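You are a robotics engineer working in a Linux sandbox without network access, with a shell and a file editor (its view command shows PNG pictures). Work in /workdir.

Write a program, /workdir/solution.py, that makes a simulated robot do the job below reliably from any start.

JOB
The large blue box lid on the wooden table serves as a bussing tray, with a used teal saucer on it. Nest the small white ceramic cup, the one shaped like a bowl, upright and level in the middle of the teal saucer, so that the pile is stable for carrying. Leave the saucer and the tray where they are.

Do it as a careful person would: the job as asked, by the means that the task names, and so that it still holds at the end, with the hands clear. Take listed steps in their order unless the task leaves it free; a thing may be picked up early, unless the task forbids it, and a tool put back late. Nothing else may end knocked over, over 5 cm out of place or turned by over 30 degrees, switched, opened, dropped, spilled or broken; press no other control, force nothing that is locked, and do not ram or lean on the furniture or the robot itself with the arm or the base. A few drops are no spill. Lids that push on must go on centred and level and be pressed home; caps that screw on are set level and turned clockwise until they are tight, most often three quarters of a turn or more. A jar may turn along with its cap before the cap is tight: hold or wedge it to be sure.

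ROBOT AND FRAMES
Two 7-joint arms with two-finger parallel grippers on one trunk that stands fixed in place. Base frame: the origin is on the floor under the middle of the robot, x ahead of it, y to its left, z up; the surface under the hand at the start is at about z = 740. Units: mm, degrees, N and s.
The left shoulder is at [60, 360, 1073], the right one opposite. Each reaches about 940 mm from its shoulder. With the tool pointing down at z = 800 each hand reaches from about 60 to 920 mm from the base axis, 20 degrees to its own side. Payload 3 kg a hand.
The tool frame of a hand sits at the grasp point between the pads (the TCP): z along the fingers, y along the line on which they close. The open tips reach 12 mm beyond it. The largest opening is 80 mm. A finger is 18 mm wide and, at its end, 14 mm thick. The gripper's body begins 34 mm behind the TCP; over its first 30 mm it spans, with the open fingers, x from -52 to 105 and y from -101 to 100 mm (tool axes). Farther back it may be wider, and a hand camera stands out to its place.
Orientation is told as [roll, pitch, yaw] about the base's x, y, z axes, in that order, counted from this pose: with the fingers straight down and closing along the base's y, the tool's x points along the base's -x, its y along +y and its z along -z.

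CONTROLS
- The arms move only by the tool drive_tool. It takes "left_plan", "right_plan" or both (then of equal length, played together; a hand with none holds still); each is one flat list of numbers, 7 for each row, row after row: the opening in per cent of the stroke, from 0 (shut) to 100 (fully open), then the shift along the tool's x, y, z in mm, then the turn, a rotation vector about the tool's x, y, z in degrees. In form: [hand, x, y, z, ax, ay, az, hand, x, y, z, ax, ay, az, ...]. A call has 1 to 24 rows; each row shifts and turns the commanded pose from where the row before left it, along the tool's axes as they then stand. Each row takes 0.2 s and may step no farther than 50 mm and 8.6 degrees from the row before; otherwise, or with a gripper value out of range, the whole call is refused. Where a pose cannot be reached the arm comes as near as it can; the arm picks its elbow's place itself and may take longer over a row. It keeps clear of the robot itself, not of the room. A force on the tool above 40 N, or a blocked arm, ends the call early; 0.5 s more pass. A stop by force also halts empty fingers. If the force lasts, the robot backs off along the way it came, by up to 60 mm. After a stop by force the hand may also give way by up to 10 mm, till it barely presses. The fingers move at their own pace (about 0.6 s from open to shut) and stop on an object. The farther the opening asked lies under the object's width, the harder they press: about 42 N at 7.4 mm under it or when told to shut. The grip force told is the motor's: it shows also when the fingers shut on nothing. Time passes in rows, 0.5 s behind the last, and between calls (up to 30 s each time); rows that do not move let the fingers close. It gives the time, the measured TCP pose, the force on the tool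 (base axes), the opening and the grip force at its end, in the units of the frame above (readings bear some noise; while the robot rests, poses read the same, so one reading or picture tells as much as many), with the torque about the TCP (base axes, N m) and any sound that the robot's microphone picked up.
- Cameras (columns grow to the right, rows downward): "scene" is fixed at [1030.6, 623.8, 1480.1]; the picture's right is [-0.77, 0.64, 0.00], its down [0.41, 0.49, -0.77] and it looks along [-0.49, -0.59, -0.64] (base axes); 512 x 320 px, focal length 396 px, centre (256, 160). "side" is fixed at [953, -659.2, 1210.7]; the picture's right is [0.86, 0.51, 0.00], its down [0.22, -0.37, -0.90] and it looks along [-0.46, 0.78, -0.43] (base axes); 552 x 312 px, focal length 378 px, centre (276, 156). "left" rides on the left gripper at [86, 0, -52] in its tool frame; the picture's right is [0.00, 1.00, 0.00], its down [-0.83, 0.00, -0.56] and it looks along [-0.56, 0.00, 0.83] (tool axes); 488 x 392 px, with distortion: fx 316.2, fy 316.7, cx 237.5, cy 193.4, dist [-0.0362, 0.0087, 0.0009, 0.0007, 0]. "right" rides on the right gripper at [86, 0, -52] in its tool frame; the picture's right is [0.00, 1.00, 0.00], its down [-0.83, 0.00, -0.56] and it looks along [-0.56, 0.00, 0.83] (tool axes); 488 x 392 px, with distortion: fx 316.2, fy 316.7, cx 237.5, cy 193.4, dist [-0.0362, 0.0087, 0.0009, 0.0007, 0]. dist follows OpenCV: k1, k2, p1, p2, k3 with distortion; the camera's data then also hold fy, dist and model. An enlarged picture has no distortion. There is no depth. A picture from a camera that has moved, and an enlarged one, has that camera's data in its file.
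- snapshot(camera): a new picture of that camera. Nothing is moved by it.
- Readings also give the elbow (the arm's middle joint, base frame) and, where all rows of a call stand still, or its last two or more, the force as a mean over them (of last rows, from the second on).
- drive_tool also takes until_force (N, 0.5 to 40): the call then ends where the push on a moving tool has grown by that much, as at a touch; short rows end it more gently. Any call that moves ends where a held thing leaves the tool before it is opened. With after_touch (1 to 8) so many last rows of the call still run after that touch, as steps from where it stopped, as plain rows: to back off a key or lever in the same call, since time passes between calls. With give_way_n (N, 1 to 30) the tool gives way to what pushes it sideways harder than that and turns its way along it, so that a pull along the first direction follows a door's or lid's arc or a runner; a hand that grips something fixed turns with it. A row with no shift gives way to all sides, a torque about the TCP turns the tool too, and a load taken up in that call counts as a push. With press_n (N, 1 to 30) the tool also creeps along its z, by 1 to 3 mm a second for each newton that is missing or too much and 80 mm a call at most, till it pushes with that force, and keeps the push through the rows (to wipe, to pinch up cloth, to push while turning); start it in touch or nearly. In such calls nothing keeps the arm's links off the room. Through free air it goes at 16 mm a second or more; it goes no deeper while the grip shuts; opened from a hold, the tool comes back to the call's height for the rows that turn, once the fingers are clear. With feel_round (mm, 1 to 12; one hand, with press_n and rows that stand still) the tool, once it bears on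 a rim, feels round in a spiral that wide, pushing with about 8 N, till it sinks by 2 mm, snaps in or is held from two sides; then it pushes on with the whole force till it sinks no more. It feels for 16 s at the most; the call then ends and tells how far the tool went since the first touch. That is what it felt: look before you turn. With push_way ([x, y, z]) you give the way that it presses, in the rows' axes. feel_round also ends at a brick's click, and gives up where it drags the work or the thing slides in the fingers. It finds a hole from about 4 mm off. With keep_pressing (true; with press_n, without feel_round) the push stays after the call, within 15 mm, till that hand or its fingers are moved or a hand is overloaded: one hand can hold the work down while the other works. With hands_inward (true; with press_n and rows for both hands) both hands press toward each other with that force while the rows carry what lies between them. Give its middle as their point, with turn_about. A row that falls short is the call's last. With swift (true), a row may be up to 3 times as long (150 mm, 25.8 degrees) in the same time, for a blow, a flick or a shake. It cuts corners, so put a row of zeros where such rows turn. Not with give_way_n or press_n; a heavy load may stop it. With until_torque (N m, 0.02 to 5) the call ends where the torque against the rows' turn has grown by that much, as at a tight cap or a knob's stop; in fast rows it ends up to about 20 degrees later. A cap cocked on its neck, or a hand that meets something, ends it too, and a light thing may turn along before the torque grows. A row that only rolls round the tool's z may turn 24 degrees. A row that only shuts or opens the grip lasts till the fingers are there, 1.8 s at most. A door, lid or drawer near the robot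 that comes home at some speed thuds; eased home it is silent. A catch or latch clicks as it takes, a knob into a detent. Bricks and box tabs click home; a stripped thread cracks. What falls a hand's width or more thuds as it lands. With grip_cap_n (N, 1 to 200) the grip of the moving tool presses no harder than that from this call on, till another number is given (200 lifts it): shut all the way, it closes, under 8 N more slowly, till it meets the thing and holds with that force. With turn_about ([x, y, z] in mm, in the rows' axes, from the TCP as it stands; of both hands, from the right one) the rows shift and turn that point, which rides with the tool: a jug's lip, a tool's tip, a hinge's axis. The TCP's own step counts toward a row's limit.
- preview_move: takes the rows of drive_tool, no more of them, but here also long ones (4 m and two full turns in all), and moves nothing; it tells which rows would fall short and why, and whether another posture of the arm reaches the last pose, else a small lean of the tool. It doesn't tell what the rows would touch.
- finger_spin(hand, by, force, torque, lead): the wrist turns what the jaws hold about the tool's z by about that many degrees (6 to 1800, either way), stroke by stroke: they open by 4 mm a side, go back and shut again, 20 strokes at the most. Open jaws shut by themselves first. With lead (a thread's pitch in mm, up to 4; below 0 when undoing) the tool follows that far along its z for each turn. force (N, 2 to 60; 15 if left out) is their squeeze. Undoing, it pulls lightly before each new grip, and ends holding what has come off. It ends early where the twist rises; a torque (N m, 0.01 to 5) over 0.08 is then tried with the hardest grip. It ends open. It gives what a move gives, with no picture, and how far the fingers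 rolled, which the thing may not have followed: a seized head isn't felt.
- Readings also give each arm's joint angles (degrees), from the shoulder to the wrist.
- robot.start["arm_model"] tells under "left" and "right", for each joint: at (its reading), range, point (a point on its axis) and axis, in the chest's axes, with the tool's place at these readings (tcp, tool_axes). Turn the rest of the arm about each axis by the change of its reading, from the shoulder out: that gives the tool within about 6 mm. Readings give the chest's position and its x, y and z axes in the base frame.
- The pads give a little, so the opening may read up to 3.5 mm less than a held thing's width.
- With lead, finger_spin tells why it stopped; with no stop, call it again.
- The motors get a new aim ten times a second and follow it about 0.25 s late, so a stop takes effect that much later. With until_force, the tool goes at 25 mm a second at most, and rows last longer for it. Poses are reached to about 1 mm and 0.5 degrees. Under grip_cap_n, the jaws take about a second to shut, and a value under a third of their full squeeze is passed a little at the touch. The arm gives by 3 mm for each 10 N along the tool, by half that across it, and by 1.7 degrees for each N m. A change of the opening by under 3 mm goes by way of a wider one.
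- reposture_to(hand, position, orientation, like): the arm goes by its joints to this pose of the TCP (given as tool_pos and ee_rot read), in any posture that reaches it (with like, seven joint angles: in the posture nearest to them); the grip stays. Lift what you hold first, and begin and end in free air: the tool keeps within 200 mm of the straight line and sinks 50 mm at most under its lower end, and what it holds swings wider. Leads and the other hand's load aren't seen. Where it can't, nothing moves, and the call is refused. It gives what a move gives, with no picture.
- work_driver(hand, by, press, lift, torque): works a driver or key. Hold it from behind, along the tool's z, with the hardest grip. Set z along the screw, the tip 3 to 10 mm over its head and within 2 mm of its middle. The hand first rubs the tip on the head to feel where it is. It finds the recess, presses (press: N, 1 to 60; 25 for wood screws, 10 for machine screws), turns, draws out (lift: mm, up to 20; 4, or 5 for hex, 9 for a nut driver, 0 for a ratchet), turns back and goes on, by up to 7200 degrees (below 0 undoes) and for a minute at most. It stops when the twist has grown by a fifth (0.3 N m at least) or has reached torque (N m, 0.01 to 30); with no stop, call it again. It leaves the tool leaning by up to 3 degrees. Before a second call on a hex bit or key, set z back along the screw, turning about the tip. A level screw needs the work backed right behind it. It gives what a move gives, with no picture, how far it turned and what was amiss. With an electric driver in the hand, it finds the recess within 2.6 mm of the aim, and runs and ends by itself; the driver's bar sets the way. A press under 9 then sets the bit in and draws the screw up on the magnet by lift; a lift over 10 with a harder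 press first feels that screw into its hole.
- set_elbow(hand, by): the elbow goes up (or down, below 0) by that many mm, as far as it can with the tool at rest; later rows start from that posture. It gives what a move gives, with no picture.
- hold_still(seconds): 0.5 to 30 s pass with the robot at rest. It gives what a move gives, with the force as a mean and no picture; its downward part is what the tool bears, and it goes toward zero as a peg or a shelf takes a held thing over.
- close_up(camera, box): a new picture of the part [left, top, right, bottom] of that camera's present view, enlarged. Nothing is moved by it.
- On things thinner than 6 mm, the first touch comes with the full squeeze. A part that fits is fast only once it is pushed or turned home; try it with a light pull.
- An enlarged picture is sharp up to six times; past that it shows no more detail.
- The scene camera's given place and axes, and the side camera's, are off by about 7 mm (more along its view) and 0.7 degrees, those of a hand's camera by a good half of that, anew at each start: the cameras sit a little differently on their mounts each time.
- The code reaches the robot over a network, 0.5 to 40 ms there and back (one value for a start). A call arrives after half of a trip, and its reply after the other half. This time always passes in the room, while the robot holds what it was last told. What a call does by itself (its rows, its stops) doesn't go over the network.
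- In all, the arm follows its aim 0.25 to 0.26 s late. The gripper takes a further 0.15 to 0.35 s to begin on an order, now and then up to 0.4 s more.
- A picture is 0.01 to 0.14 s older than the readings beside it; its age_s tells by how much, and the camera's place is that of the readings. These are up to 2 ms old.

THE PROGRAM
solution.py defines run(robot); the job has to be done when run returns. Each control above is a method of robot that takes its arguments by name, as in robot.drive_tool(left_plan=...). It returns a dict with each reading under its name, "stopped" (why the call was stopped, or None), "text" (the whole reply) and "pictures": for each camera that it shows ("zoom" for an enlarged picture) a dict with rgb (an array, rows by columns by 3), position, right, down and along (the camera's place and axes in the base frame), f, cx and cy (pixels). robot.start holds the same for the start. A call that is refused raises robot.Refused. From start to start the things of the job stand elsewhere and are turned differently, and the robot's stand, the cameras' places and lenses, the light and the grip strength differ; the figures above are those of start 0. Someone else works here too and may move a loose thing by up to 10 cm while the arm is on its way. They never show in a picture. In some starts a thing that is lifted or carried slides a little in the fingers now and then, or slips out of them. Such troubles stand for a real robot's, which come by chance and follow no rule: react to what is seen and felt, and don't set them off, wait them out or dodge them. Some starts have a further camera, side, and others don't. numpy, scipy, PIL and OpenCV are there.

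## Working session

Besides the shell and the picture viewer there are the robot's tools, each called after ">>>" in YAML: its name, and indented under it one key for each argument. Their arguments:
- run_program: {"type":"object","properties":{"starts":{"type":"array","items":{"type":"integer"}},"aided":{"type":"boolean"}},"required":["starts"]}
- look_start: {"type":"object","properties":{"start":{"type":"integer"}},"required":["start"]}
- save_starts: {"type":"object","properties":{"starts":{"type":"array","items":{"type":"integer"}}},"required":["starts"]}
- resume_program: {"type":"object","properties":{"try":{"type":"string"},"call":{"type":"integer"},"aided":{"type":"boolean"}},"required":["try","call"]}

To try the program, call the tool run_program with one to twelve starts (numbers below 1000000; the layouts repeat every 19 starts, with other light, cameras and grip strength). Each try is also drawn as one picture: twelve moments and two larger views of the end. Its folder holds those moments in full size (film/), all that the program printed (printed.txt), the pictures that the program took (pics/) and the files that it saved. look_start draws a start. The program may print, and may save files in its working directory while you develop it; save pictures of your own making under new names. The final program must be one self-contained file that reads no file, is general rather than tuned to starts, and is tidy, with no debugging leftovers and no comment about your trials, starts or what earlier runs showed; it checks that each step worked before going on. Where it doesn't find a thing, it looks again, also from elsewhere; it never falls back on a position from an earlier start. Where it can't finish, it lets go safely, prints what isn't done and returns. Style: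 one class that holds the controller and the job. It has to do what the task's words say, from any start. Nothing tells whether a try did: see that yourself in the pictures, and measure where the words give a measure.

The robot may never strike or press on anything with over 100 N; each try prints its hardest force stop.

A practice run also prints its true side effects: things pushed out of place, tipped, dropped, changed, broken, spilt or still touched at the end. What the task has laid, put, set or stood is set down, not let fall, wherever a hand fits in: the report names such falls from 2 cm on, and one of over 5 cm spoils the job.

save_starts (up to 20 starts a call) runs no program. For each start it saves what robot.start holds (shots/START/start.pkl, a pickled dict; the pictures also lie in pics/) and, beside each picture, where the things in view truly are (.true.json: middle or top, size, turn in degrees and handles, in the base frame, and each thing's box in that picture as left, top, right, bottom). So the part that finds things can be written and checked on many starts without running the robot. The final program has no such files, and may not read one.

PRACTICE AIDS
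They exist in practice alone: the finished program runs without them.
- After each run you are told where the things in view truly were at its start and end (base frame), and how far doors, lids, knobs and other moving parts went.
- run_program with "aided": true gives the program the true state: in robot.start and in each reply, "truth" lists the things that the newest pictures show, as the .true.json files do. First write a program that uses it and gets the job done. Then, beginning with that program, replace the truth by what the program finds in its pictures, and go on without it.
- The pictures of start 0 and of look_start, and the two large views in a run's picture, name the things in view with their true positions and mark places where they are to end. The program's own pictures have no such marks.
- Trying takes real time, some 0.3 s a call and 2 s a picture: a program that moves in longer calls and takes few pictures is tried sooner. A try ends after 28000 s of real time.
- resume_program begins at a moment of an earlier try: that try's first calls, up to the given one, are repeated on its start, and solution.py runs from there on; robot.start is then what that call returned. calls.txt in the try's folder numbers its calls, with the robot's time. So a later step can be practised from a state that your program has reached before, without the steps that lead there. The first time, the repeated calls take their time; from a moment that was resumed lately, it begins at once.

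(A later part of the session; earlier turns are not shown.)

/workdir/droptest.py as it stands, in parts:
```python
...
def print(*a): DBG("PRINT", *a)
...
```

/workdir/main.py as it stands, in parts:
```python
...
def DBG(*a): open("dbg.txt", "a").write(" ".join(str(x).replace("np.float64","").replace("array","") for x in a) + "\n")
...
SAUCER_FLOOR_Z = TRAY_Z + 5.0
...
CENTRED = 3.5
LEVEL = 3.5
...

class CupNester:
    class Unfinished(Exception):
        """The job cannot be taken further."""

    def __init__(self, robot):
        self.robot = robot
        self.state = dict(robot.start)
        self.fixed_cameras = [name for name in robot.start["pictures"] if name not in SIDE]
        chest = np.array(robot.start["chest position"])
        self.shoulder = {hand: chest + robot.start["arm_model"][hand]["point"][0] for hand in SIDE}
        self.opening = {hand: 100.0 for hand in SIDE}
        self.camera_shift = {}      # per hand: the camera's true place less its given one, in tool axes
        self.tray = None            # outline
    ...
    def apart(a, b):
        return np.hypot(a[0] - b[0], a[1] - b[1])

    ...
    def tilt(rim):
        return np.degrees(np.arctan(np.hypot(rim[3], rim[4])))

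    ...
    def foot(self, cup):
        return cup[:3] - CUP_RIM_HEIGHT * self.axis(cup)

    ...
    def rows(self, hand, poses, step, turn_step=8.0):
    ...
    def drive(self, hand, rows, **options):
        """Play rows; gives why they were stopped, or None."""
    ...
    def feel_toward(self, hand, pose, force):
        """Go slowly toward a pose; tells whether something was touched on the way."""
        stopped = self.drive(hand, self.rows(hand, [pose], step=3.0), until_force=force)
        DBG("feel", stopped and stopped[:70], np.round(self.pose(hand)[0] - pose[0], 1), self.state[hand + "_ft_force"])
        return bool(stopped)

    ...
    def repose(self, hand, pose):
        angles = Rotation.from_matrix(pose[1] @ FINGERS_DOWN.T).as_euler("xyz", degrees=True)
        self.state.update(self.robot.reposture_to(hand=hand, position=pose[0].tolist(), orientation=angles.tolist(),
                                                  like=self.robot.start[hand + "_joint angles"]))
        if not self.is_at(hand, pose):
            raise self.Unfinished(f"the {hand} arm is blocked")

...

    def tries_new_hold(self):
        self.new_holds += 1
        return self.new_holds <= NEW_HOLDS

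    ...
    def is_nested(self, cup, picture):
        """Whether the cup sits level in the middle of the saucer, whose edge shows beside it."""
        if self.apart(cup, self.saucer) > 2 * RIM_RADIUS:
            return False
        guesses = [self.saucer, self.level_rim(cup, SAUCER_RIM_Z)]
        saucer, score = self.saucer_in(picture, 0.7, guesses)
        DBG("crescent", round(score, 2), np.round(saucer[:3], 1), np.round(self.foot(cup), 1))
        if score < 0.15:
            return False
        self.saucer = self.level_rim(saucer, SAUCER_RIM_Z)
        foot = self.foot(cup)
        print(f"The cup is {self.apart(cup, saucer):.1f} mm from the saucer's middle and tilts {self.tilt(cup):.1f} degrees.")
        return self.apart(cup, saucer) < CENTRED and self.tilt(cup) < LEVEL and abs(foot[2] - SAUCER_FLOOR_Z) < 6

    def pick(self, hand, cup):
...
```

>>> run_program:
  starts: [14,5,12,17,52,71,40,44,47,49,53,55]

```text
start 14: the program ran to its end; ended at 47 s after 43 calls; force stops 0; side effects: none; picture: runs/013_start14/film.png
truly, at the start (base frame, mm): dip dish middle [674.0, 201.0, 765.0], turned -79.0 degrees; trinket dish middle [700.0, -200.0, 789.0], turned -90.0 degrees; box lid middle [700.0, -200.0, 758.0], turned -90.0 degrees; top rail middle [930.0, -400.0, 957.0], turned 78.0 degrees; glazed beach photo middle [930.0, -400.0, 853.0], turned 78.0 degrees; top turn clip middle [850.0, -156.0, 757.0], turned to 0.0 degrees (shut 0.0, open 90.0); floating frame middle [930.0, -400.0, 854.0], turned 78.0 degrees
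truly, at the end (base frame, mm): dip dish middle [701.0, -200.0, 806.0], turned -106.0 degrees; trinket dish middle [701.0, -200.0, 789.0], turned -90.0 degrees; box lid middle [700.0, -200.0, 758.0], turned -90.0 degrees; top turn clip middle [850.0, -156.0, 757.0], turned to 0.0 degrees (shut 0.0, open 90.0)
truly, parts that move: top turn clip turns from 0 (shut) to 90 (open) degrees: 0 at the start, 0 to 0 on the way, 0 at the end; cream candle key slides from 0 (shut) to 2 (open) mm: -0 at the start, -0 to -0 on the way, -0 at the end; green candle key slides from 0 (shut) to 2 (open) mm: -0 at the start, -0 to -0 on the way, -0 at the end; right turn clip turns from 0 (shut) to 90 (open) degrees: 0 at the start, 0 to 0 on the way, 0 at the end; left framing table drawer slides from 0 (shut) to 685 (open) mm: 0 at the start, 0 to 0 on the way, 0 at the end; walnut frame easel leg turns from 0 (shut) to 32 (open) degrees: -0 at the start, -0 to -0 on the way, -0 at the end; left turn clip turns from 0 (shut) to 90 (open) degrees: 0 at the start, 0 to 0 on the way, 0 at the end; bottom turn clip turns from 0 (shut) to 90 (open) degrees: 0 at the start, 0 to 0 on the way, 0 at the end
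The cup is 0.5 mm from the saucer's middle and tilts 1.1 degrees.
Done: the cup is nested in the saucer.

start 5: the program ran to its end; ended at 92 s after 79 calls; force stops 0; side effects: none; picture: runs/013_start5/film.png
truly, at the start (base frame, mm): dip dish middle [771.0, 374.0, 765.0], turned 126.0 degrees; trinket dish middle [800.0, -200.0, 789.0], turned -90.0 degrees; box lid middle [800.0, -200.0, 758.0], turned -90.0 degrees
truly, at the end (base frame, mm): dip dish middle [800.0, -201.0, 806.0], turned 86.0 degrees; trinket dish middle [800.0, -201.0, 789.0], turned -90.0 degrees; box lid middle [800.0, -200.0, 758.0], turned -90.0 degrees; top turn clip middle [950.0, -156.0, 757.0], turned to 0.0 degrees (shut 0.0, open 90.0)
truly, parts that move: green candle key slides from 0 (shut) to 2 (open) mm: -0 at the start, -0 to -0 on the way, -0 at the end; cream candle key slides from 0 (shut) to 2 (open) mm: -0 at the start, -0 to -0 on the way, -0 at the end; left framing table drawer slides from 0 (shut) to 685 (open) mm: 0 at the start, 0 to 0 on the way, 0 at the end; right turn clip turns from 0 (shut) to 90 (open) degrees: 0 at the start, 0 to 0 on the way, 0 at the end; top turn clip turns from 0 (shut) to 90 (open) degrees: 0 at the start, 0 to 0 on the way, 0 at the end; walnut frame easel leg turns from 0 (shut) to 32 (open) degrees: -0 at the start, -0 to -0 on the way, -0 at the end; left turn clip turns from 0 (shut) to 90 (open) degrees: 0 at the start, 0 to 0 on the way, 0 at the end; bottom turn clip turns from 0 (shut) to 90 (open) degrees: 0 at the start, 0 to 0 on the way, 0 at the end
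The rim is not between the fingers; looking again.
The cup is 1.0 mm from the saucer's middle and tilts 0.7 degrees.
Done: the cup is nested in the saucer.

start 12: the program ran to its end; ended at 61 s after 50 calls; force stops 0; side effects: none; picture: runs/013_start12/film.png
truly, at the start (base frame, mm): dip dish middle [648.0, 376.0, 765.0], turned 84.0 degrees; trinket dish middle [700.0, -150.0, 789.0], turned -90.0 degrees; box lid middle [700.0, -150.0, 758.0], turned -90.0 degrees; top turn clip middle [850.0, -106.0, 757.0], turned to 0.0 degrees (shut 0.0, open 90.0); cream candle key middle [850.0, 320.0, 760.0], slid to -0.0 (shut 0.0, open 2.0); flameless candle middle [880.0, 320.0, 791.0], turned -90.0 degrees; glazed beach photo middle [930.0, -350.0, 853.0], turned 78.0 degrees; floating frame middle [930.0, -350.0, 854.0], turned 78.0 degrees
truly, at the end (base frame, mm): dip dish middle [700.0, -150.0, 806.0], turned 49.0 degrees; trinket dish middle [700.0, -150.0, 789.0], turned -90.0 degrees; box lid middle [700.0, -150.0, 758.0], turned -90.0 degrees; top turn clip middle [850.0, -106.0, 757.0], turned to 0.0 degrees (shut 0.0, open 90.0)
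truly, parts that move: top turn clip turns from 0 (shut) to 90 (open) degrees: 0 at the start, 0 to 0 on the way, 0 at the end; cream candle key slides from 0 (shut) to 2 (open) mm: -0 at the start, -0 to -0 on the way, -0 at the end; green candle key slides from 0 (shut) to 2 (open) mm: -0 at the start, -0 to -0 on the way, -0 at the end; left framing table drawer slides from 0 (shut) to 685 (open) mm: 0 at the start, 0 to 0 on the way, 0 at the end; right turn clip turns from 0 (shut) to 90 (open) degrees: 0 at the start, 0 to 0 on the way, 0 at the end; walnut frame easel leg turns from 0 (shut) to 32 (open) degrees: -0 at the start, -0 to -0 on the way, -0 at the end; left turn clip turns from 0 (shut) to 90 (open) degrees: 0 at the start, 0 to 0 on the way, 0 at the end; bottom turn clip turns from 0 (shut) to 90 (open) degrees: 0 at the start, 0 to 0 on the way, 0 at the end
The cup is 0.6 mm from the saucer's middle and tilts 0.7 degrees.
Done: the cup is nested in the saucer.

start 17: the program ran to its end; ended at 124 s after 101 calls; force stops 0; side effects: none; picture: runs/013_start17/film.png
truly, at the start (base frame, mm): dip dish middle [785.0, 367.0, 765.0], turned -32.0 degrees; trinket dish middle [800.0, -200.0, 789.0], turned -90.0 degrees; box lid middle [800.0, -200.0, 758.0], turned -90.0 degrees
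truly, at the end (base frame, mm): dip dish middle [800.0, -200.0, 806.0], turned -78.0 degrees; trinket dish middle [800.0, -200.0, 789.0], turned -90.0 degrees; box lid middle [800.0, -200.0, 758.0], turned -90.0 degrees; top turn clip middle [950.0, -156.0, 757.0], turned to 0.0 degrees (shut 0.0, open 90.0)
truly, parts that move: cream candle key slides from 0 (shut) to 2 (open) mm: -0 at the start, -0 to -0 on the way, -0 at the end; green candle key slides from 0 (shut) to 2 (open) mm: -0 at the start, -0 to -0 on the way, -0 at the end; left framing table drawer slides from 0 (shut) to 685 (open) mm: 0 at the start, 0 to 0 on the way, 0 at the end; top turn clip turns from 0 (shut) to 90 (open) degrees: 0 at the start, 0 to 0 on the way, 0 at the end; right turn clip turns from 0 (shut) to 90 (open) degrees: 0 at the start, 0 to 0 on the way, 0 at the end; walnut frame easel leg turns from 0 (shut) to 32 (open) degrees: -0 at the start, -0 to -0 on the way, -0 at the end; left turn clip turns from 0 (shut) to 90 (open) degrees: 0 at the start, 0 to 0 on the way, 0 at the end; bottom turn clip turns from 0 (shut) to 90 (open) degrees: 0 at the start, 0 to 0 on the way, 0 at the end
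The rim is not between the fingers; looking again.
The cup is 1.2 mm from the saucer's middle and tilts 0.9 degrees.
Done: the cup is nested in the saucer.

start 52: the program ran to its end; ended at 46 s after 43 calls; force stops 0; side effects: none; picture: runs/013_start52/film.png
truly, at the start (base frame, mm): dip dish middle [674.0, 201.0, 765.0], turned -79.0 degrees; trinket dish middle [700.0, -200.0, 789.0], turned -90.0 degrees; box lid middle [700.0, -200.0, 758.0], turned -90.0 degrees; top rail middle [930.0, -400.0, 957.0], turned 78.0 degrees; glazed beach photo middle [930.0, -400.0, 853.0], turned 78.0 degrees; top turn clip middle [850.0, -156.0, 757.0], turned to 0.0 degrees (shut 0.0, open 90.0); floating frame middle [930.0, -400.0, 854.0], turned 78.0 degrees; left turn clip middle [948.0, -178.0, 757.0], turned to 0.0 degrees (shut 0.0, open 90.0); cream candle key middle [849.0, 270.0, 760.0], slid to -0.0 (shut 0.0, open 2.0); forest picture middle [945.0, -106.0, 753.0], turned -87.0 degrees; flameless candle middle [880.0, 270.0, 791.0], turned -90.0 degrees; walnut frame middle [944.0, -106.0, 748.0], turned -87.0 degrees
truly, at the end (base frame, mm): dip dish middle [700.0, -200.0, 806.0], turned -107.0 degrees; trinket dish middle [700.0, -200.0, 789.0], turned -90.0 degrees; box lid middle [700.0, -200.0, 758.0], turned -90.0 degrees; top turn clip middle [850.0, -156.0, 757.0], turned to 0.0 degrees (shut 0.0, open 90.0)
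truly, parts that move: top turn clip turns from 0 (shut) to 90 (open) degrees: 0 at the start, 0 to 0 on the way, 0 at the end; left turn clip turns from 0 (shut) to 90 (open) degrees: 0 at the start, 0 to 0 on the way, 0 at the end; cream candle key slides from 0 (shut) to 2 (open) mm: -0 at the start, -0 to -0 on the way, -0 at the end; green candle key slides from 0 (shut) to 2 (open) mm: -0 at the start, -0 to -0 on the way, -0 at the end; right turn clip turns from 0 (shut) to 90 (open) degrees: 0 at the start, 0 to 0 on the way, 0 at the end; left framing table drawer slides from 0 (shut) to 685 (open) mm: 0 at the start, 0 to 0 on the way, 0 at the end; walnut frame easel leg turns from 0 (shut) to 32 (open) degrees: -0 at the start, -0 to -0 on the way, -0 at the end; bottom turn clip turns from 0 (shut) to 90 (open) degrees: 0 at the start, 0 to 0 on the way, 0 at the end
The cup is 0.5 mm from the saucer's middle and tilts 0.8 degrees.
Done: the cup is nested in the saucer.

start 71: the program ran to its end; ended at 55 s after 53 calls; force stops 0; side effects: none; picture: runs/013_start71/film.png
truly, at the start (base frame, mm): dip dish middle [674.0, 201.0, 765.0], turned -79.0 degrees; trinket dish middle [700.0, -200.0, 789.0], turned -90.0 degrees; box lid middle [700.0, -200.0, 758.0], turned -90.0 degrees; top turn clip middle [850.0, -156.0, 757.0], turned to 0.0 degrees (shut 0.0, open 90.0)
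truly, at the end (base frame, mm): dip dish middle [700.0, -199.0, 806.0], turned -105.0 degrees; trinket dish middle [700.0, -199.0, 789.0], turned -89.0 degrees; box lid middle [700.0, -200.0, 758.0], turned -90.0 degrees; top turn clip middle [850.0, -156.0, 757.0], turned to 0.0 degrees (shut 0.0, open 90.0)
truly, parts that move: top turn clip turns from 0 (shut) to 90 (open) degrees: 0 at the start, 0 to 0 on the way, 0 at the end; cream candle key slides from 0 (shut) to 2 (open) mm: -0 at the start, -0 to -0 on the way, -0 at the end; green candle key slides from 0 (shut) to 2 (open) mm: -0 at the start, -0 to -0 on the way, -0 at the end; right turn clip turns from 0 (shut) to 90 (open) degrees: 0 at the start, 0 to 0 on the way, 0 at the end; left framing table drawer slides from 0 (shut) to 685 (open) mm: 0 at the start, 0 to 0 on the way, 0 at the end; walnut frame easel leg turns from 0 (shut) to 32 (open) degrees: -0 at the start, -0 to -0 on the way, -0 at the end; left turn clip turns from 0 (shut) to 90 (open) degrees: 0 at the start, 0 to 0 on the way, 0 at the end
The rim is not between the fingers; looking again.
The cup is 0.6 mm from the saucer's middle and tilts 0.8 degrees.
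Done: the cup is nested in the saucer.

start 40: the program ran to its end; ended at 89 s after 70 calls; force stops 0; side effects: none; picture: runs/013_start40/film.png
truly, at the start (base frame, mm): dip dish middle [827.0, 325.0, 765.0], turned -93.0 degrees; trinket dish middle [750.0, -200.0, 789.0], turned -90.0 degrees; box lid middle [750.0, -200.0, 758.0], turned -90.0 degrees; top turn clip middle [900.0, -156.0, 757.0], turned to 0.0 degrees (shut 0.0, open 90.0); top rail middle [980.0, -400.0, 957.0], turned 78.0 degrees
truly, at the end (base frame, mm): dip dish middle [750.0, -200.0, 806.0], turned -128.0 degrees; trinket dish middle [750.0, -200.0, 789.0], turned -90.0 degrees; box lid middle [750.0, -200.0, 758.0], turned -90.0 degrees; top turn clip middle [900.0, -156.0, 757.0], turned to 0.0 degrees (shut 0.0, open 90.0)
truly, parts that move: top turn clip turns from 0 (shut) to 90 (open) degrees: 0 at the start, 0 to 0 on the way, 0 at the end; cream candle key slides from 0 (shut) to 2 (open) mm: -0 at the start, -0 to -0 on the way, -0 at the end; green candle key slides from 0 (shut) to 2 (open) mm: -0 at the start, -0 to -0 on the way, -0 at the end; left framing table drawer slides from 0 (shut) to 685 (open) mm: 0 at the start, 0 to 0 on the way, 0 at the end; hour hand turns from 0 (shut) to 360 (open) degrees: -0 at the start, -0 to -0 on the way, -0 at the end; right turn clip turns from 0 (shut) to 90 (open) degrees: 0 at the start, 0 to 0 on the way, 0 at the end; walnut frame easel leg turns from 0 (shut) to 32 (open) degrees: -0 at the start, -0 to -0 on the way, -0 at the end; left turn clip turns from 0 (shut) to 90 (open) degrees: 0 at the start, 0 to 0 on the way, 0 at the end
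The cup is 0.5 mm from the saucer's middle and tilts 0.6 degrees.
Done: the cup is nested in the saucer.

start 44: the program ran to its end; ended at 197 s after 169 calls; force stops 0; side effects: none; picture: runs/013_start44/film.png
truly, at the start (base frame, mm): dip dish middle [844.0, 27.0, 765.0], turned -161.0 degrees; trinket dish middle [800.0, -250.0, 789.0], turned -90.0 degrees
truly, at the end (base frame, mm): dip dish middle [802.0, -249.0, 806.0], turned -159.0 degrees; trinket dish middle [802.0, -249.0, 789.0], turned -91.0 degrees; box lid middle [800.0, -250.0, 758.0], turned -90.0 degrees; top turn clip middle [950.0, -206.0, 757.0], turned to 0.0 degrees (shut 0.0, open 90.0)
truly, parts that move: cream candle key slides from 0 (shut) to 2 (open) mm: -0 at the start, -0 to -0 on the way, -0 at the end; right turn clip turns from 0 (shut) to 90 (open) degrees: 0 at the start, 0 to 0 on the way, 0 at the end; top turn clip turns from 0 (shut) to 90 (open) degrees: 0 at the start, 0 to 0 on the way, 0 at the end; walnut frame easel leg turns from 0 (shut) to 32 (open) degrees: -0 at the start, -0 to -0 on the way, -0 at the end; left framing table drawer slides from 0 (shut) to 685 (open) mm: 0 at the start, 0 to 0 on the way, 0 at the end; left turn clip turns from 0 (shut) to 90 (open) degrees: 0 at the start, 0 to 0 on the way, 0 at the end; bottom turn clip turns from 0 (shut) to 90 (open) degrees: 0 at the start, 0 to 0 on the way, 0 at the end
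The cup is not where it was; looking again.
The cup slid in the fingers; standing it down for a new hold.
The cup slid in the fingers; standing it down for a new hold.
The cup slipped out of the fingers.
The cup slid in the fingers; standing it down for a new hold.
The cup slid in the fingers; standing it down for a new hold.
The cup slid in the fingers; standing it down for a new hold.
The cup is 0.5 mm from the saucer's middle and tilts 0.6 degrees.
Done: the cup is nested in the saucer.

start 47: the program ran to its end; ended at 84 s after 72 calls; force stops 0; side effects: none; picture: runs/013_start47/film.png
truly, at the start (base frame, mm): dip dish middle [755.0, 333.0, 765.0], turned -163.0 degrees; trinket dish middle [800.0, -200.0, 789.0], turned -90.0 degrees; box lid middle [800.0, -200.0, 758.0], turned -90.0 degrees; cream candle key middle [949.0, 270.0, 760.0], slid to -0.0 (shut 0.0, open 2.0)
truly, at the end (base frame, mm): dip dish middle [799.0, -200.0, 806.0], turned 156.0 degrees; trinket dish middle [799.0, -200.0, 789.0], turned -90.0 degrees; box lid middle [800.0, -200.0, 758.0], turned -90.0 degrees; top turn clip middle [950.0, -156.0, 757.0], turned to 0.0 degrees (shut 0.0, open 90.0)
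truly, parts that move: cream candle key slides from 0 (shut) to 2 (open) mm: -0 at the start, -0 to -0 on the way, -0 at the end; green candle key slides from 0 (shut) to 2 (open) mm: -0 at the start, -0 to -0 on the way, -0 at the end; left framing table drawer slides from 0 (shut) to 685 (open) mm: 0 at the start, 0 to 0 on the way, 0 at the end; right turn clip turns from 0 (shut) to 90 (open) degrees: 0 at the start, 0 to 0 on the way, 0 at the end; top turn clip turns from 0 (shut) to 90 (open) degrees: 0 at the start, 0 to 0 on the way, 0 at the end; walnut frame easel leg turns from 0 (shut) to 32 (open) degrees: -0 at the start, -0 to -0 on the way, -0 at the end; left turn clip turns from 0 (shut) to 90 (open) degrees: 0 at the start, 0 to 0 on the way, 0 at the end; bottom turn clip turns from 0 (shut) to 90 (open) degrees: 0 at the start, 0 to 0 on the way, 0 at the end
The cup is 1.1 mm from the saucer's middle and tilts 1.6 degrees.
Done: the cup is nested in the saucer.

start 49: the program ran to its end; ended at 61 s after 55 calls; force stops 0; side effects: none; picture: runs/013_start49/film.png
truly, at the start (base frame, mm): dip dish middle [596.0, 262.0, 765.0], turned -175.0 degrees; trinket dish middle [700.0, -200.0, 789.0], turned -90.0 degrees; box lid middle [700.0, -200.0, 758.0], turned -90.0 degrees; top turn clip middle [850.0, -156.0, 757.0], turned to 0.0 degrees (shut 0.0, open 90.0); glazed beach photo middle [930.0, -400.0, 853.0], turned 78.0 degrees
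truly, at the end (base frame, mm): dip dish middle [700.0, -201.0, 806.0], turned 156.0 degrees; trinket dish middle [700.0, -201.0, 789.0], turned -89.0 degrees; box lid middle [700.0, -200.0, 758.0], turned -90.0 degrees; top turn clip middle [850.0, -156.0, 757.0], turned to 0.0 degrees (shut 0.0, open 90.0)
truly, parts that move: top turn clip turns from 0 (shut) to 90 (open) degrees: 0 at the start, 0 to 0 on the way, 0 at the end; cream candle key slides from 0 (shut) to 2 (open) mm: -0 at the start, -0 to -0 on the way, -0 at the end; green candle key slides from 0 (shut) to 2 (open) mm: -0 at the start, -0 to -0 on the way, -0 at the end; left framing table drawer slides from 0 (shut) to 685 (open) mm: 0 at the start, 0 to 0 on the way, 0 at the end; walnut frame easel leg turns from 0 (shut) to 32 (open) degrees: -0 at the start, -0 to -0 on the way, -0 at the end; left turn clip turns from 0 (shut) to 90 (open) degrees: 0 at the start, 0 to 0 on the way, 0 at the end; bottom turn clip turns from 0 (shut) to 90 (open) degrees: 0 at the start, 0 to 0 on the way, 0 at the end
The rim is not between the fingers; looking again.
The cup is 0.8 mm from the saucer's middle and tilts 1.1 degrees.
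Done: the cup is nested in the saucer.

start 53: the program ran to its end; ended at 59 s after 55 calls; force stops 0; side effects: none; picture: runs/013_start53/film.png
truly, at the start (base frame, mm): dip dish middle [620.0, 83.0, 765.0], turned 126.0 degrees; trinket dish middle [700.0, -250.0, 789.0], turned -90.0 degrees; box lid middle [700.0, -250.0, 758.0], turned -90.0 degrees; cream candle key middle [849.0, 220.0, 760.0], slid to -0.0 (shut 0.0, open 2.0); flameless candle middle [880.0, 220.0, 791.0], turned -90.0 degrees; top rail middle [930.0, -450.0, 957.0], turned 78.0 degrees; flameless candle middle [900.0, 330.0, 806.0], turned -90.0 degrees; top turn clip middle [850.0, -206.0, 757.0], turned to 0.0 degrees (shut 0.0, open 90.0); green candle key middle [869.0, 330.0, 760.0], slid to -0.0 (shut 0.0, open 2.0); glazed beach photo middle [930.0, -450.0, 853.0], turned 78.0 degrees
truly, at the end (base frame, mm): dip dish middle [699.0, -251.0, 806.0], turned 101.0 degrees; trinket dish middle [699.0, -251.0, 789.0], turned -90.0 degrees; box lid middle [700.0, -250.0, 758.0], turned -90.0 degrees; top turn clip middle [850.0, -206.0, 757.0], turned to 0.0 degrees (shut 0.0, open 90.0)
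truly, parts that move: cream candle key slides from 0 (shut) to 2 (open) mm: -0 at the start, -0 to -0 on the way, -0 at the end; top turn clip turns from 0 (shut) to 90 (open) degrees: 0 at the start, 0 to 0 on the way, 0 at the end; green candle key slides from 0 (shut) to 2 (open) mm: -0 at the start, -0 to -0 on the way, -0 at the end; right turn clip turns from 0 (shut) to 90 (open) degrees: 0 at the start, 0 to 0 on the way, 0 at the end; left framing table drawer slides from 0 (shut) to 685 (open) mm: 0 at the start, 0 to 0 on the way, 0 at the end; walnut frame easel leg turns from 0 (shut) to 32 (open) degrees: -0 at the start, -0 to -0 on the way, -0 at the end; left turn clip turns from 0 (shut) to 90 (open) degrees: 0 at the start, 0 to 0 on the way, 0 at the end; bottom turn clip turns from 0 (shut) to 90 (open) degrees: 0 at the start, 0 to 0 on the way, 0 at the end
The rim is not between the fingers; looking again.
The cup is 0.9 mm from the saucer's middle and tilts 1.1 degrees.
Done: the cup is nested in the saucer.

start 55: the program ran to its end; ended at 128 s after 111 calls; force stops 0; side effects: none; picture: runs/013_start55/film.png
truly, at the start (base frame, mm): dip dish middle [785.0, 367.0, 765.0], turned -32.0 degrees; trinket dish middle [800.0, -200.0, 789.0], turned -90.0 degrees
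truly, at the end (base frame, mm): dip dish middle [800.0, -201.0, 806.0], turned -77.0 degrees; trinket dish middle [800.0, -201.0, 789.0], turned -89.0 degrees; box lid middle [800.0, -200.0, 758.0], turned -90.0 degrees; top turn clip middle [950.0, -156.0, 757.0], turned to 0.0 degrees (shut 0.0, open 90.0)
truly, parts that move: cream candle key slides from 0 (shut) to 2 (open) mm: -0 at the start, -0 to -0 on the way, -0 at the end; green candle key slides from 0 (shut) to 2 (open) mm: -0 at the start, -0 to -0 on the way, -0 at the end; left framing table drawer slides from 0 (shut) to 685 (open) mm: 0 at the start, 0 to 0 on the way, 0 at the end; winding key turns from 0 (shut) to 360 (open) degrees: 0 at the start, 0 to 0 on the way, 0 at the end; top turn clip turns from 0 (shut) to 90 (open) degrees: 0 at the start, 0 to 0 on the way, 0 at the end; right turn clip turns from 0 (shut) to 90 (open) degrees: 0 at the start, 0 to 0 on the way, 0 at the end; walnut frame easel leg turns from 0 (shut) to 32 (open) degrees: -0 at the start, -0 to -0 on the way, -0 at the end; left turn clip turns from 0 (shut) to 90 (open) degrees: 0 at the start, 0 to 0 on the way, 0 at the end
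The rim is not between the fingers; looking again.
The cup slid in the fingers; standing it down for a new hold.
The cup slid in the fingers; standing it down for a new hold.
The cup is 1.2 mm from the saucer's middle and tilts 1.4 degrees.
Done: the cup is nested in the saucer.
```

```bash
cd /workdir && for s in 5 17 71 49 53 55; do echo "== $s"; grep -E "^(inspect|open|held|move)" runs/013_start$s/dbg.txt | cut -c1-150 | awk '/^held/{printf "%s ", $2; next} {print ""; printf "%s | ", $0}'; echo; done; echo; cut -c1-140 runs/013_start44/dbg.txt; for s in 14 12 52 40 47; do grep -E "^(open|held|hover|crescent)" runs/013_start$s/dbg.txt | awk '{printf "%s %s, ", $1, $2}'; echo; done
```

```text
== 5

inspect left [767.2 374.5 793.8] (([769.5, 373.3, 788.7]), (0.5)) [ 794.2 -197.7] 14.8 | 
open 0.27 [-1.4 -0.2 -1.3] [-0.3  0.  -0.6] | 
inspect left [779.3 275.2 788.5] (([778.8, 274.3, 788.8]), (0.6)) [ 794.2 -197.7] 27.1 | 
open 1.0 [ 0.2  0.4 -0.8] [-0.3 -1.9  0.4] | 0.94 0.91 
inspect right [799.6  62.  789.1] (([800.1,  62.2, 789.1]), (0.9)) [ 794.2 -197.7] 61.6 | 
open 0.91 [0.3 0.5 0.2] [-0.5 -0.9  1.3] | 1.0 0.95 0.93 
inspect right [ 798.9 -200.9  830.6] (([ 798.9, -201. ,  830.6]), (0.7)) [ 799.4 -201.2] 86.0 | 
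== 17

inspect left [776.2 366.8 792.5] (([783.8, 367.7, 788.4]), (1.2)) [ 790.9 -200.2] 11.6 | 
open 0.97 [-0.7  0.6 -0.4] [ 0.  -1.7  1.3] | 0.88 0.82 
inspect right [792.1  57.2 788.5] (([793.5,  56.7, 788.7]), (1.1)) [ 790.9 -200.2] 47.1 | 
open 0.16 [-3.9  0.7  0.2] [0.8 0.9 0.9] | 
inspect left [820.8 135.7 788.7] (([818.9, 136.2, 788.8]), (0.9)) [ 790.9 -200.2] 65.9 | 
open 1.0 [-0.2  0.6 -0.4] [-0.3  1.  -0.6] | 0.86 0.88 
inspect right [793.9  60.1 788.8] (([795.3,  59.3, 788.6]), (1.2)) [ 790.9 -200.2] 94.5 | 
open 0.86 [ 1.1 -0.4 -0. ] [ 0.6 -0.2 -0.6] | 0.98 0.96 1.0 
inspect right [ 800.2 -200.2  830.4] (([ 800.3, -200.2,  830.4]), (0.9)) [ 800.3 -201. ] 118.3 | 
== 71

inspect right [672.4 199.5 786.2] (([673.4, 201.9, 789.3]), (0.8)) [ 698.5 -193.8] 11.9 | 
inspect right [636.8 125.9 790.3] (([635.7, 125.8, 789.7]), (0.6)) [ 698.5 -193.8] 23.0 | 
open 0.98 [ 0.8 -0.7  0.7] [-1.2 -0.2  0.1] | 0.97 0.93 1.0 1.0 
inspect right [ 699.2 -198.7  831.2] (([ 699.3, -198.6,  830.8]), (0.8)) [ 699.9 -200.1] 49.3 | 
== 49

move off right 1 [558. 209. 868.] [-3.6  0.5  0.8] 0.4 [34.3, 46.2, 18.1, 85.7, -20.2, 39.0, 1.8] 7.7 | 
move off right 0 [558. 209. 868.] [-3.4  0.3  0.9] 0.4 [34.3, 46.2, 18.1, 85.7, -20.2, 39.0, 1.8] 9.3 | 
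inspect right [604.5 261.6 787.4] (([596.4, 261.9, 788.3]), (1.6)) [ 700.9 -202.3] 15.8 | 
inspect right [637.8 223.2 789.4] (([637.9, 224.1, 788.5]), (1.5)) [ 700.9 -202.3] 26.5 | 
open 0.88 [ 1.7 -0.9  0. ] [-0.4  0.8  0. ] | 0.8 0.94 0.96 0.96 
inspect right [ 700.5 -201.6  830.2] (([ 700.5, -201.6,  830.2]), (1.1)) [ 700.2 -201.7] 55.0 | 
== 53

inspect right [614.   83.9 800.5] (([619.6,  82.8, 789. ]), (1.3)) [ 695.7 -253.8] 12.8 | 
open 0.23 [-0.7  3.9  0.8] [ 0.3 -0.7  0.4] | 
inspect right [677.   70.6 790.3] (([677.1,  71.9, 788.6]), (1.3)) [ 695.7 -253.8] 26.8 | 
open 0.84 [ 0.7 -0.5  0. ] [ 1.  -0.3  0.8] | 1.0 1.0 1.0 1.0 
inspect right [ 698.9 -251.1  830.3] (([ 698.9, -251.1,  830.3]), (1.1)) [ 699.1 -251.5] 53.0 | 
== 55

inspect left [785.7 366.9 795.5] (([784.6, 367.9, 788.2]), (1.4)) [ 791.9 -200.5] 13.7 | 
open 0.18 [ 1.6 -1.1  0.2] [0.3 0.2 0.6] | 
inspect left [722.3 295.3 788.1] (([721.8, 295.3, 788.4]), (1.3)) [ 791.9 -200.5] 25.8 | 
open 1.0 [ 0.3  1.6 -0.7] [-0.7 -1.1  0.4] | 0.21 
inspect left [721.3 293.8 788.2] (([721.2, 293.8, 788.4]), (1.2)) [ 791.9 -200.5] 43.1 | 
open 0.99 [-0.1  1.5 -0.4] [ 0.8  0.7 -0.7] | 1.0 1.0 
inspect right [793.1  59.8 788.4] (([793.6,  59.7, 789. ]), (1.2)) [ 791.9 -200.5] 78.6 | 
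open 0.69 [ 0.4 -0.2 -0.4] [-0.8  0.7 -0.6] | 0.62 
inspect right [794.6  59.4 789. ] (([794.1,  59.9, 788.9]), (1.3)) [ 791.9 -200.5] 97.3 | 
open 0.7 [ 0.7 -0.1 -0.4] [-0.3 -0.8 -0.1] | 0.97 0.98 1.0 
inspect right [ 799.9 -200.3  830.1] (([ 799.9, -200.4,  830.1]), (1.4)) [ 799.8 -200. ] 121.6 | 

move off right 2 [ 500. -480. 1060.] [-1.5 -1.8 -1.9] 0.0 [-7.3, -15.1, -7.8, 137.1, -2.4, 57.9, -13.6] 5.7
roll 80.0 0.94 (([817.8,  76.3, 786.2]), (1.6))
roll 40.0 0.99 (([818.1,  75.3, 786.1]), (1.8))
roll 0.0 0.99 (([817.8,  74. , 786.6]), (1.4))
calib left [ 8.159e+02  7.540e+01  4.000e-01 -1.700e+00 -3.000e+00] 0.3
inspect left [844.1  28.4 786.5] (([815.9,  75.3, 789.2]), (1.4)) [ 795.2 -254.3] 14.8
inspect left [815.9  75.3 789.2] (([815.6,  75.5, 789.2]), (1.6)) [ 795.2 -254.3] 17.0
feel None [ 0.2 -0.1 -0.3] [0.2, -0.7, -0.5]
open 0.99 [-0.4  1.   0.2] [ 0.2 -0.1  0. ]
held 1.0 [-0.5 -0.5  0.9] 0.7 2.8
held 0.99 [-0.4 -0.4  0.7] 0.7 2.8
feel stopped in row 10 (left hand): the force on the tool changed by as muc [-0.4 -0.7  8.4] [0.2, 0.3, -1.0]
roll 80.0 0.93 (([796.5,   9.6, 791. ]), (0.9))
roll 40.0 0.93 (([796.3,   8.9, 791.2]), (0.7))
roll 0.0 0.98 (([797.2,   8.1, 791.3]), (0.5))
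calib right [798.1   9.5  -0.8  -1.1   2.4] 0.21
inspect right [798.    9.6 789.1] (([798.1,   9.6, 789.2]), (0.6)) [ 795.2 -254.3] 49.0
feel None [1.2 1.  0.4] [0.1, -0.2, 0.2]
open 0.71 [-2.4 -2.4  0.8] [1.2 1.  0.5]
held 0.21 [-0.8  0.7  2. ] 0.8 2.5
feel stopped in row 7 (right hand): the force on the tool changed by as muc [ 0.7  0.1 19. ] [1.2, 0.1, 0.6]
inspect right [799.6  10.8 789.4] (([799.8,  10.6, 789. ]), (0.6)) [ 795.2 -254.3] 67.2
feel None [-0.9  0.6  1. ] [0.5, 0.5, 0.4]
open 0.81 [-0.1 -0.5 -0.6] [-0.9  0.6  1. ]
held 0.15 [-0.6  0.4  1.9] 0.5 2.5
feel stopped in row 8 (right hand): the force on the tool changed by as muc [ 0.5  0.6 17.5] [-0.4, 0.2, -0.4]
inspect right [801.3   9.9 789.1] (([801.3,  10. , 789.2]), (0.6)) [ 795.2 -254.3] 84.5
feel None [-0.3 -0.2  1.2] [-0.4, -0.6, -0.1]
open 0.81 [ 0.3 -0.6 -0.7] [-0.4 -0.1  1.6]
held 1.0 [ 0.5 -0.4 -1.7] 0.7 2.8
move stopped right stopped in row 7 (right hand): the held thing left the tool; the commanded pose is now the measured one [751. -96. 842.]
inspect right [774.9 -24.6 790. ] (([774.7, -24.3, 789.5]), (0.6)) [ 795.2 -254.3] 102.4
feel None [ 0.4 -1.9  1.1] [-0.6, 0.4, -0.4]
open 0.91 [-1.8 -1.6  0.4] [ 0.4 -2.   1.1]
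held 0.2 [-0.7  0.1  2.9] 0.2 4.3
feel stopped in row 18 (right hand): the force on the tool changed by as mu [-0.3  0.7 18.8] [-0.6, 0.8, -2.5]
inspect right [776.6 -25.8 789.5] (([776.4, -26.2, 789. ]), (0.5)) [ 795.2 -254.3] 122.9
feel None [ 0.1  0.4 -1.7] [-0.1, 0.1, -0.5]
open 0.89 [-0.5 -0.5 -0.2] [ 0.   0.3 -1.6]
held 0.24 [-0.6 -0.   2.7] 0.2 3.1
feel stopped in row 18 (right hand): the force on the tool changed by as mu [ 1.   1.  17.8] [1.2, 0.1, 0.4]
inspect right [778.9 -28.7 789.6] (([778.9, -29. , 789.6]), (0.4)) [ 795.2 -254.3] 143.7
feel None [-0.2  1.7  1.1] [0.6, -0.3, 0.3]
open 0.78 [-2.8 -2.1  1.3] [-0.2  1.7  1.3]
held 0.19 [-0.6  0.4  2. ] 0.5 2.6
feel stopped in row 18 (right hand): the force on the tool changed by as mu [ 0.3  0.9 21. ] [0.4, -0.1, -0.6]
inspect right [781.4 -29.5 789.7] (([781.2, -29.9, 789.4]), (0.3)) [ 795.2 -254.3] 164.4
feel None [ 0.9  0.1 -1. ] [0.2, -0.1, 0.0]
open 0.86 [ 0.  -0.1 -0.6] [ 1.   0.1 -0.8]
held 0.16 [-0.5  0.2  1.9] 0.2 2.7
held 0.15 [-0.2  1.2 -0.6] 1.3 2.7
held 0.32 [-0.7  0.1  3.2] 0.3 2.7
hover 0.47 [ 800.2 -250.7  798.9] [ 796.  -254.3  842. ]
feel stopped in row 12 (right hand): the force on the tool changed by as mu [ 1.4  0.1 22.3] [-1.0, 0.3, -1.4]
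inspect right [ 802.2 -249.6  830.7] (([ 801.9, -249.6,  830.7]), (0.6)) [ 800.2 -250.7] 191.4
crescent 0.34 [ 801.8 -250.1  799.9] [ 802.5 -249.6  781.7]
last [ 801.8 -251.6  830.3]
open 0.77, held 0.57, held 0.85, held 0.91, held 1.0, hover 0.47, crescent 0.31, 
open 1.0, held 1.0, held 1.0, held 0.7, held 0.34, hover 0.5, crescent 0.37, 
open 0.85, held 0.64, held 0.92, held 0.95, held 0.98, hover 0.49, crescent 0.33, 
open 0.94, held 1.0, held 1.0, open 1.0, held 0.99, held 1.0, held 0.94, hover 0.55, crescent 0.33, 
open 0.98, held 0.94, held 0.9, open 0.92, held 1.0, held 0.95, held 0.97, hover 0.49, crescent 0.32, 
```

View /workdir/runs/013_start44/film.png

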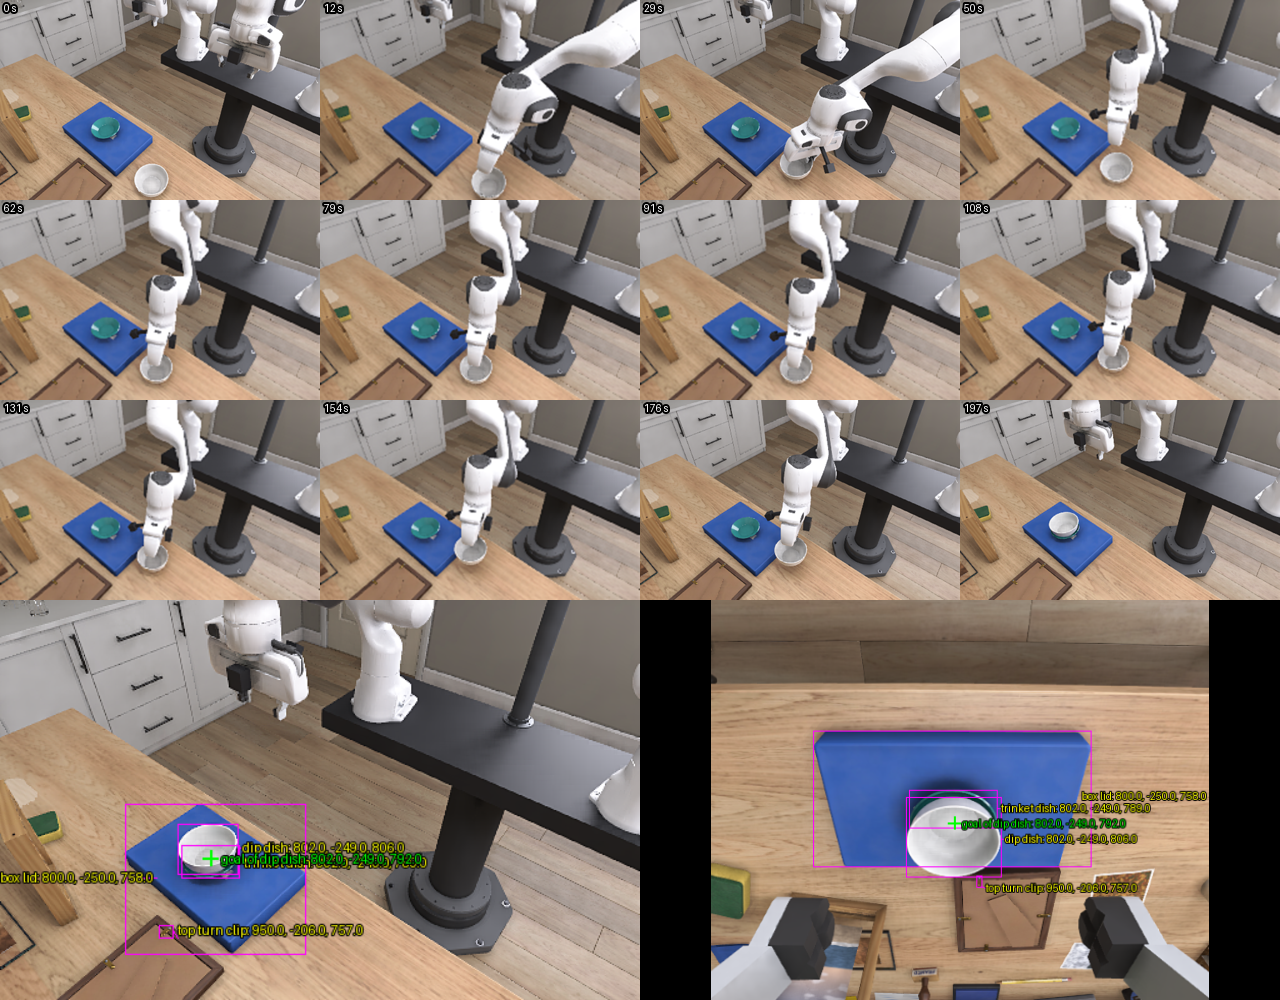

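```bash
cd /workdir && cat > build.py <<'E'
import re
s=open('main.py').read()
s=''.join(l for l in s.splitlines(True) if 'DBG(' not in l)
s=s.replace('''        stopped = self.drive(hand, self.rows(hand, [pose], step=3.0), until_force=force)
        return bool(stopped)
''','''        return bool(self.drive(hand, self.rows(hand, [pose], step=3.0), until_force=force))
''')
open('solution.py','w').write(s)
E
python - <<'E'
s=open('/workdir/main.py').read()
s=s.replace('''class CupNester:
    class Unfinished(Exception):
        """The job cannot be taken further."""

''','''class CupNester:
    """The controller and the job. A step that cannot be taken raises RuntimeError with the reason."""

''')
s=s.replace('self.Unfinished','RuntimeError')
s=s.replace('''        print(f"The cup is {self.apart(cup, saucer):.1f} mm from the saucer's middle and tilts {self.tilt(cup):.1f} degrees.")
        return self.apart(cup, saucer) < CENTRED and self.tilt(cup) < LEVEL and abs(foot[2] - SAUCER_FLOOR_Z) < 6
''','''        print(f"The cup is {off_centre:.1f} mm from the saucer's middle and tilts {tilt:.1f} degrees.")
        return off_centre < CENTRED and tilt < LEVEL and abs(self.foot(cup)[2] - SAUCER_FLOOR_Z) < 6
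''').replace('''        foot = self.foot(cup)
        print(f"The cup is {off''','''        off_centre, tilt = self.apart(cup, saucer), self.tilt(cup)
        print(f"The cup is {off''')
s=s.replace('''    def tries_new_hold(self):
''','''    def tries_new_hold(self):
        """Count a hold that looks wrong; tells whether to try another."""
''')
open('/workdir/main.py','w').write(s)
E
python build.py; awk 'length>120{print FILENAME": "FNR": "length}' solution.py; python -m pyflakes solution.py 2>&1 | head; python - <<'E'
import re,ast
s=open('/workdir/solution.py').read()
for n in re.findall(r'^([A-Z_]+) =',s,re.M):
    if len(re.findall(r'\b'+n+r'\b',s))<2: print('unused const',n)
for n in re.findall(r'def (\w+)',s):
    if len(re.findall(r'\b'+n+r'\b',s))<2: print('unused def',n)
E
for d in runs/013_*; do echo -n "$d: "; ls $d/pics | grep -c side; done; sed -n 1,90p solution.py
```

```text
python3.13: No module named pyflakes
unused def __init__
runs/013_start12: 8
runs/013_start14: 8
runs/013_start17: 18
runs/013_start40: 12
runs/013_start44: 26
runs/013_start47: 12
runs/013_start49: 10
runs/013_start5: 14
runs/013_start52: 8
runs/013_start53: 10
runs/013_start55: 18
runs/013_start71: 10
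"""Nest the white cup in the teal saucer that stands on the blue tray.

The cup is wider than the grippers open, so it is pinched by its rim on the side that faces the arm.
Where no arm reaches both cup and saucer, one hand stands the cup beside the tray for the other.

Units are mm, degrees and N. A pose is (position, tool axes). A rim is [x, y, z, tx, ty]: the middle
of a circle whose axis is (tx, ty, 1).
"""
import cv2
import numpy as np
from scipy.ndimage import map_coordinates
from scipy.spatial.transform import Rotation

UP = np.array([0.0, 0.0, 1.0])
FINGERS_DOWN = np.diag([-1.0, 1.0, -1.0])
SIDE = {"left": 1, "right": -1}
OTHER = {"left": "right", "right": "left"}

# The things. A rim's height is that of its visible edge.
TABLE_Z = 740.0
TRAY_Z = TABLE_Z + 36.0
SAUCER_FLOOR_Z = TRAY_Z + 5.0
SAUCER_RIM_Z = TRAY_Z + 24.0
CUP_RIM_HEIGHT = 49.0
CUP_FOOT_RADIUS = 30.0
CUP_WALL = 2.7
RIM_RADIUS = 54.5           # of cup and saucer alike

# The pinch.
WALL_LEAN = 12.0            # of the cup's wall, from upright
PINCH_RADIUS = 51.4
PINCH_DEPTH = 7.0
PINCH_OPENING = 45.0        # per cent, on the way to the rim and away from it
HELD_WIDTH = (1.2, 14.0)
TOUCH = 3.0
HAND_POINTS = np.array([[x, y, z] for x in (-9, 9) for y, z in ((-32, 12), (32, 12))]
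                       + [[x, y, -34] for x in (-32, 32) for y in (-100, -50, 50, 100)]
                       + [[105, 0, -34], [70, 0, -34]], float)

# The ways.
REACH = 870.0               # level distance from a shoulder to the middle of a pinched cup
VIEW_BACK = 90.0            # the hand looks at the cup from this far behind the pinch
CLEARANCE = 24.0            # under the carried cup
SAG = 16.0                  # allowed for besides, once the cup has slid in the fingers
BESIDE_TRAY = 100.0         # from the tray's edge to the middle of a cup that stands beside it
BESIDE_SAUCER = 118.0       # the same from the saucer's middle
PARKED = (500.0, 480.0, 1060.0)
LOOKOUTS = ((520.0, 260.0, 1090.0), (660.0, 140.0, 1090.0), (620.0, 520.0, 1090.0), (400.0, 200.0, 1090.0))

# What counts as seen, held and done.
SEEN = 0.5
HELD = 0.4
GLIMPSED = 0.25
SLID = 7.0                  # mm or degrees
CENTRED = 3.5
LEVEL = 3.5
LEANING = 5.0
ROUNDS = 24
NEW_HOLDS = 3               # in a row on the word of a picture; after that the fingers' opening decides

# The map on which pictures are laid.
GRID_ORIGIN = np.array([300.0, -800.0])
GRID_STEP = 3.0
GRID_SHAPE = (300, 534)


class CupNester:
    """The controller and the job. A step that cannot be taken raises RuntimeError with the reason."""

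    def __init__(self, robot):
        self.robot = robot
        self.state = dict(robot.start)
        self.fixed_cameras = [name for name in robot.start["pictures"] if name not in SIDE]
        chest = np.array(robot.start["chest position"])
        self.shoulder = {hand: chest + robot.start["arm_model"][hand]["point"][0] for hand in SIDE}
        self.opening = {hand: 100.0 for hand in SIDE}
        self.camera_shift = {}      # per hand: the camera's true place less its given one, in tool axes
        self.tray = None            # outline
        self.saucer = None
        self.new_holds = 0

    # ------------------------------------------------------------------ geometry

    @staticmethod
    def unit(vector):
        return vector / np.linalg.norm(vector)

    @staticmethod
    def turn(vector):
        return Rotation.from_rotvec(vector, degrees=True).as_matrix()
```

```bash
cd /workdir && for d in runs/*/; do n=$(ls $d/pics 2>/dev/null | grep -c side); [ "$n" = 0 ] && echo "no side: $d"; done; for d in shots/*/; do n=$(ls $d/pics | grep -c side); [ "$n" = 0 ] && echo "no side: $d"; done; ls shots | tr '\n' ' '; cat droptest.py | head -40
```

```text
0 1 10 11 12 13 14 15 16 17 18 2 3 4 5 6 7 8 9 

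import builtins, sys
def print(*a): DBG("PRINT", *a)
ROUNDS = 7
class Dropper(CupNester):
    """test only: lets the cup fall on the move, at a given distance from the saucer"""
    at = None
    def truth(self, tag):
        T = {t["name"]: t for t in self.robot.snapshot(camera="scene").get("truth", [])}
        DBG("TRUTH", tag, *[f"{k[:4]} {T[k]['centre']} {T[k].get('tilt')}" for k in ("dip dish", "trinket dish", "box lid") if k in T])
    def drive(self, hand, rows, **options):
        if self.at is not None and self.holds(hand) and not options:
            position, axes = self.pose(hand)
            for k, row in enumerate(rows):
                position = position + axes @ np.array(row[1:4]); axes = axes @ self.turn(np.array(row[4:]))
                if self.apart(self.pinched_cup(hand, (position, axes)), self.saucer) < self.at and np.hypot(*row[1:3]) > 8:
                    rows = [list(r) for r in rows] + [[0.0] * 7 for _ in range(3)]
                    for r in rows[k:k + 3]: r[0] = 14.0
                    self.at = None
                    super().drive(hand, rows); self.set_fingers(hand, 0.0); self.truth("dropped")
                    return "dropped"
        return super().drive(hand, rows, **options)
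    def test(self):
        rng = np.random.default_rng(int(abs(self.robot.start["right_tool_pos"][1]) * 10) + SEED)
        out = []
        for n in range(REPEATS):
            at = self.at = float(rng.choice([rng.uniform(190, 260), rng.uniform(70, 140)]))
            DBG("=== trial", n, round(at)); t0 = self.state["t"]
            try:
                self.nest_cup()
            except self.Unfinished as e:
                self.truth("FAILED"); builtins.print("trial", n, round(at), "FAILED", e); return
            self.truth("done"); self.at = None
            out.append(f"{at:.0f}:{self.state['t'] - t0:.0f}s")
            if n == REPEATS - 1: break
            for _ in range(3):
                cup, _ = self.inspect("right", self.level_rim(self.saucer, 830))
                if cup is not None and self.pick("right", cup):
                    p, a = self.pose("right"); self.move("right", [(p + 50 * UP, a)], step=15.0)
```

>>> save_starts:
  starts: [1001,2002,3003,4004,5005,6006,70007,80008,90009,100010,200011,300012,400013,500014,600015,700016,800017,900018,999999,123456]

```text
shots/1001: start.pkl, pics/000_scene.true.json, pics/000_right.true.json, pics/000_left.true.json, pics/000_side.true.json
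shots/2002: start.pkl, pics/000_scene.true.json, pics/000_right.true.json, pics/000_left.true.json, pics/000_side.true.json
shots/3003: start.pkl, pics/000_scene.true.json, pics/000_right.true.json, pics/000_left.true.json, pics/000_side.true.json
shots/4004: start.pkl, pics/000_scene.true.json, pics/000_right.true.json, pics/000_left.true.json, pics/000_side.true.json
shots/5005: start.pkl, pics/000_scene.true.json, pics/000_right.true.json, pics/000_left.true.json, pics/000_side.true.json
shots/6006: start.pkl, pics/000_scene.true.json, pics/000_right.true.json, pics/000_left.true.json, pics/000_side.true.json
shots/70007: start.pkl, pics/000_scene.true.json, pics/000_right.true.json, pics/000_left.true.json, pics/000_side.true.json
shots/80008: start.pkl, pics/000_scene.true.json, pics/000_right.true.json, pics/000_left.true.json, pics/000_side.true.json
shots/90009: start.pkl, pics/000_scene.true.json, pics/000_right.true.json, pics/000_left.true.json, pics/000_side.true.json
shots/100010: start.pkl, pics/000_scene.true.json, pics/000_right.true.json, pics/000_left.true.json, pics/000_side.true.json
shots/200011: start.pkl, pics/000_scene.true.json, pics/000_right.true.json, pics/000_left.true.json, pics/000_side.true.json
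shots/300012: start.pkl, pics/000_scene.true.json, pics/000_right.true.json, pics/000_left.true.json, pics/000_side.true.json
shots/400013: start.pkl, pics/000_scene.true.json, pics/000_right.true.json, pics/000_left.true.json, pics/000_side.true.json
shots/500014: start.pkl, pics/000_scene.true.json, pics/000_right.true.json, pics/000_left.true.json, pics/000_side.true.json
shots/600015: start.pkl, pics/000_scene.true.json, pics/000_right.true.json, pics/000_left.true.json, pics/000_side.true.json
shots/700016: start.pkl, pics/000_scene.true.json, pics/000_right.true.json, pics/000_left.true.json, pics/000_side.true.json
shots/800017: start.pkl, pics/000_scene.true.json, pics/000_right.true.json, pics/000_left.true.json, pics/000_side.true.json
shots/900018: start.pkl, pics/000_scene.true.json, pics/000_right.true.json, pics/000_left.true.json, pics/000_side.true.json
shots/999999: start.pkl, pics/000_scene.true.json, pics/000_right.true.json, pics/000_left.true.json, pics/000_side.true.json
shots/123456: start.pkl, pics/000_scene.true.json, pics/000_right.true.json, pics/000_left.true.json, pics/000_side.true.json
```

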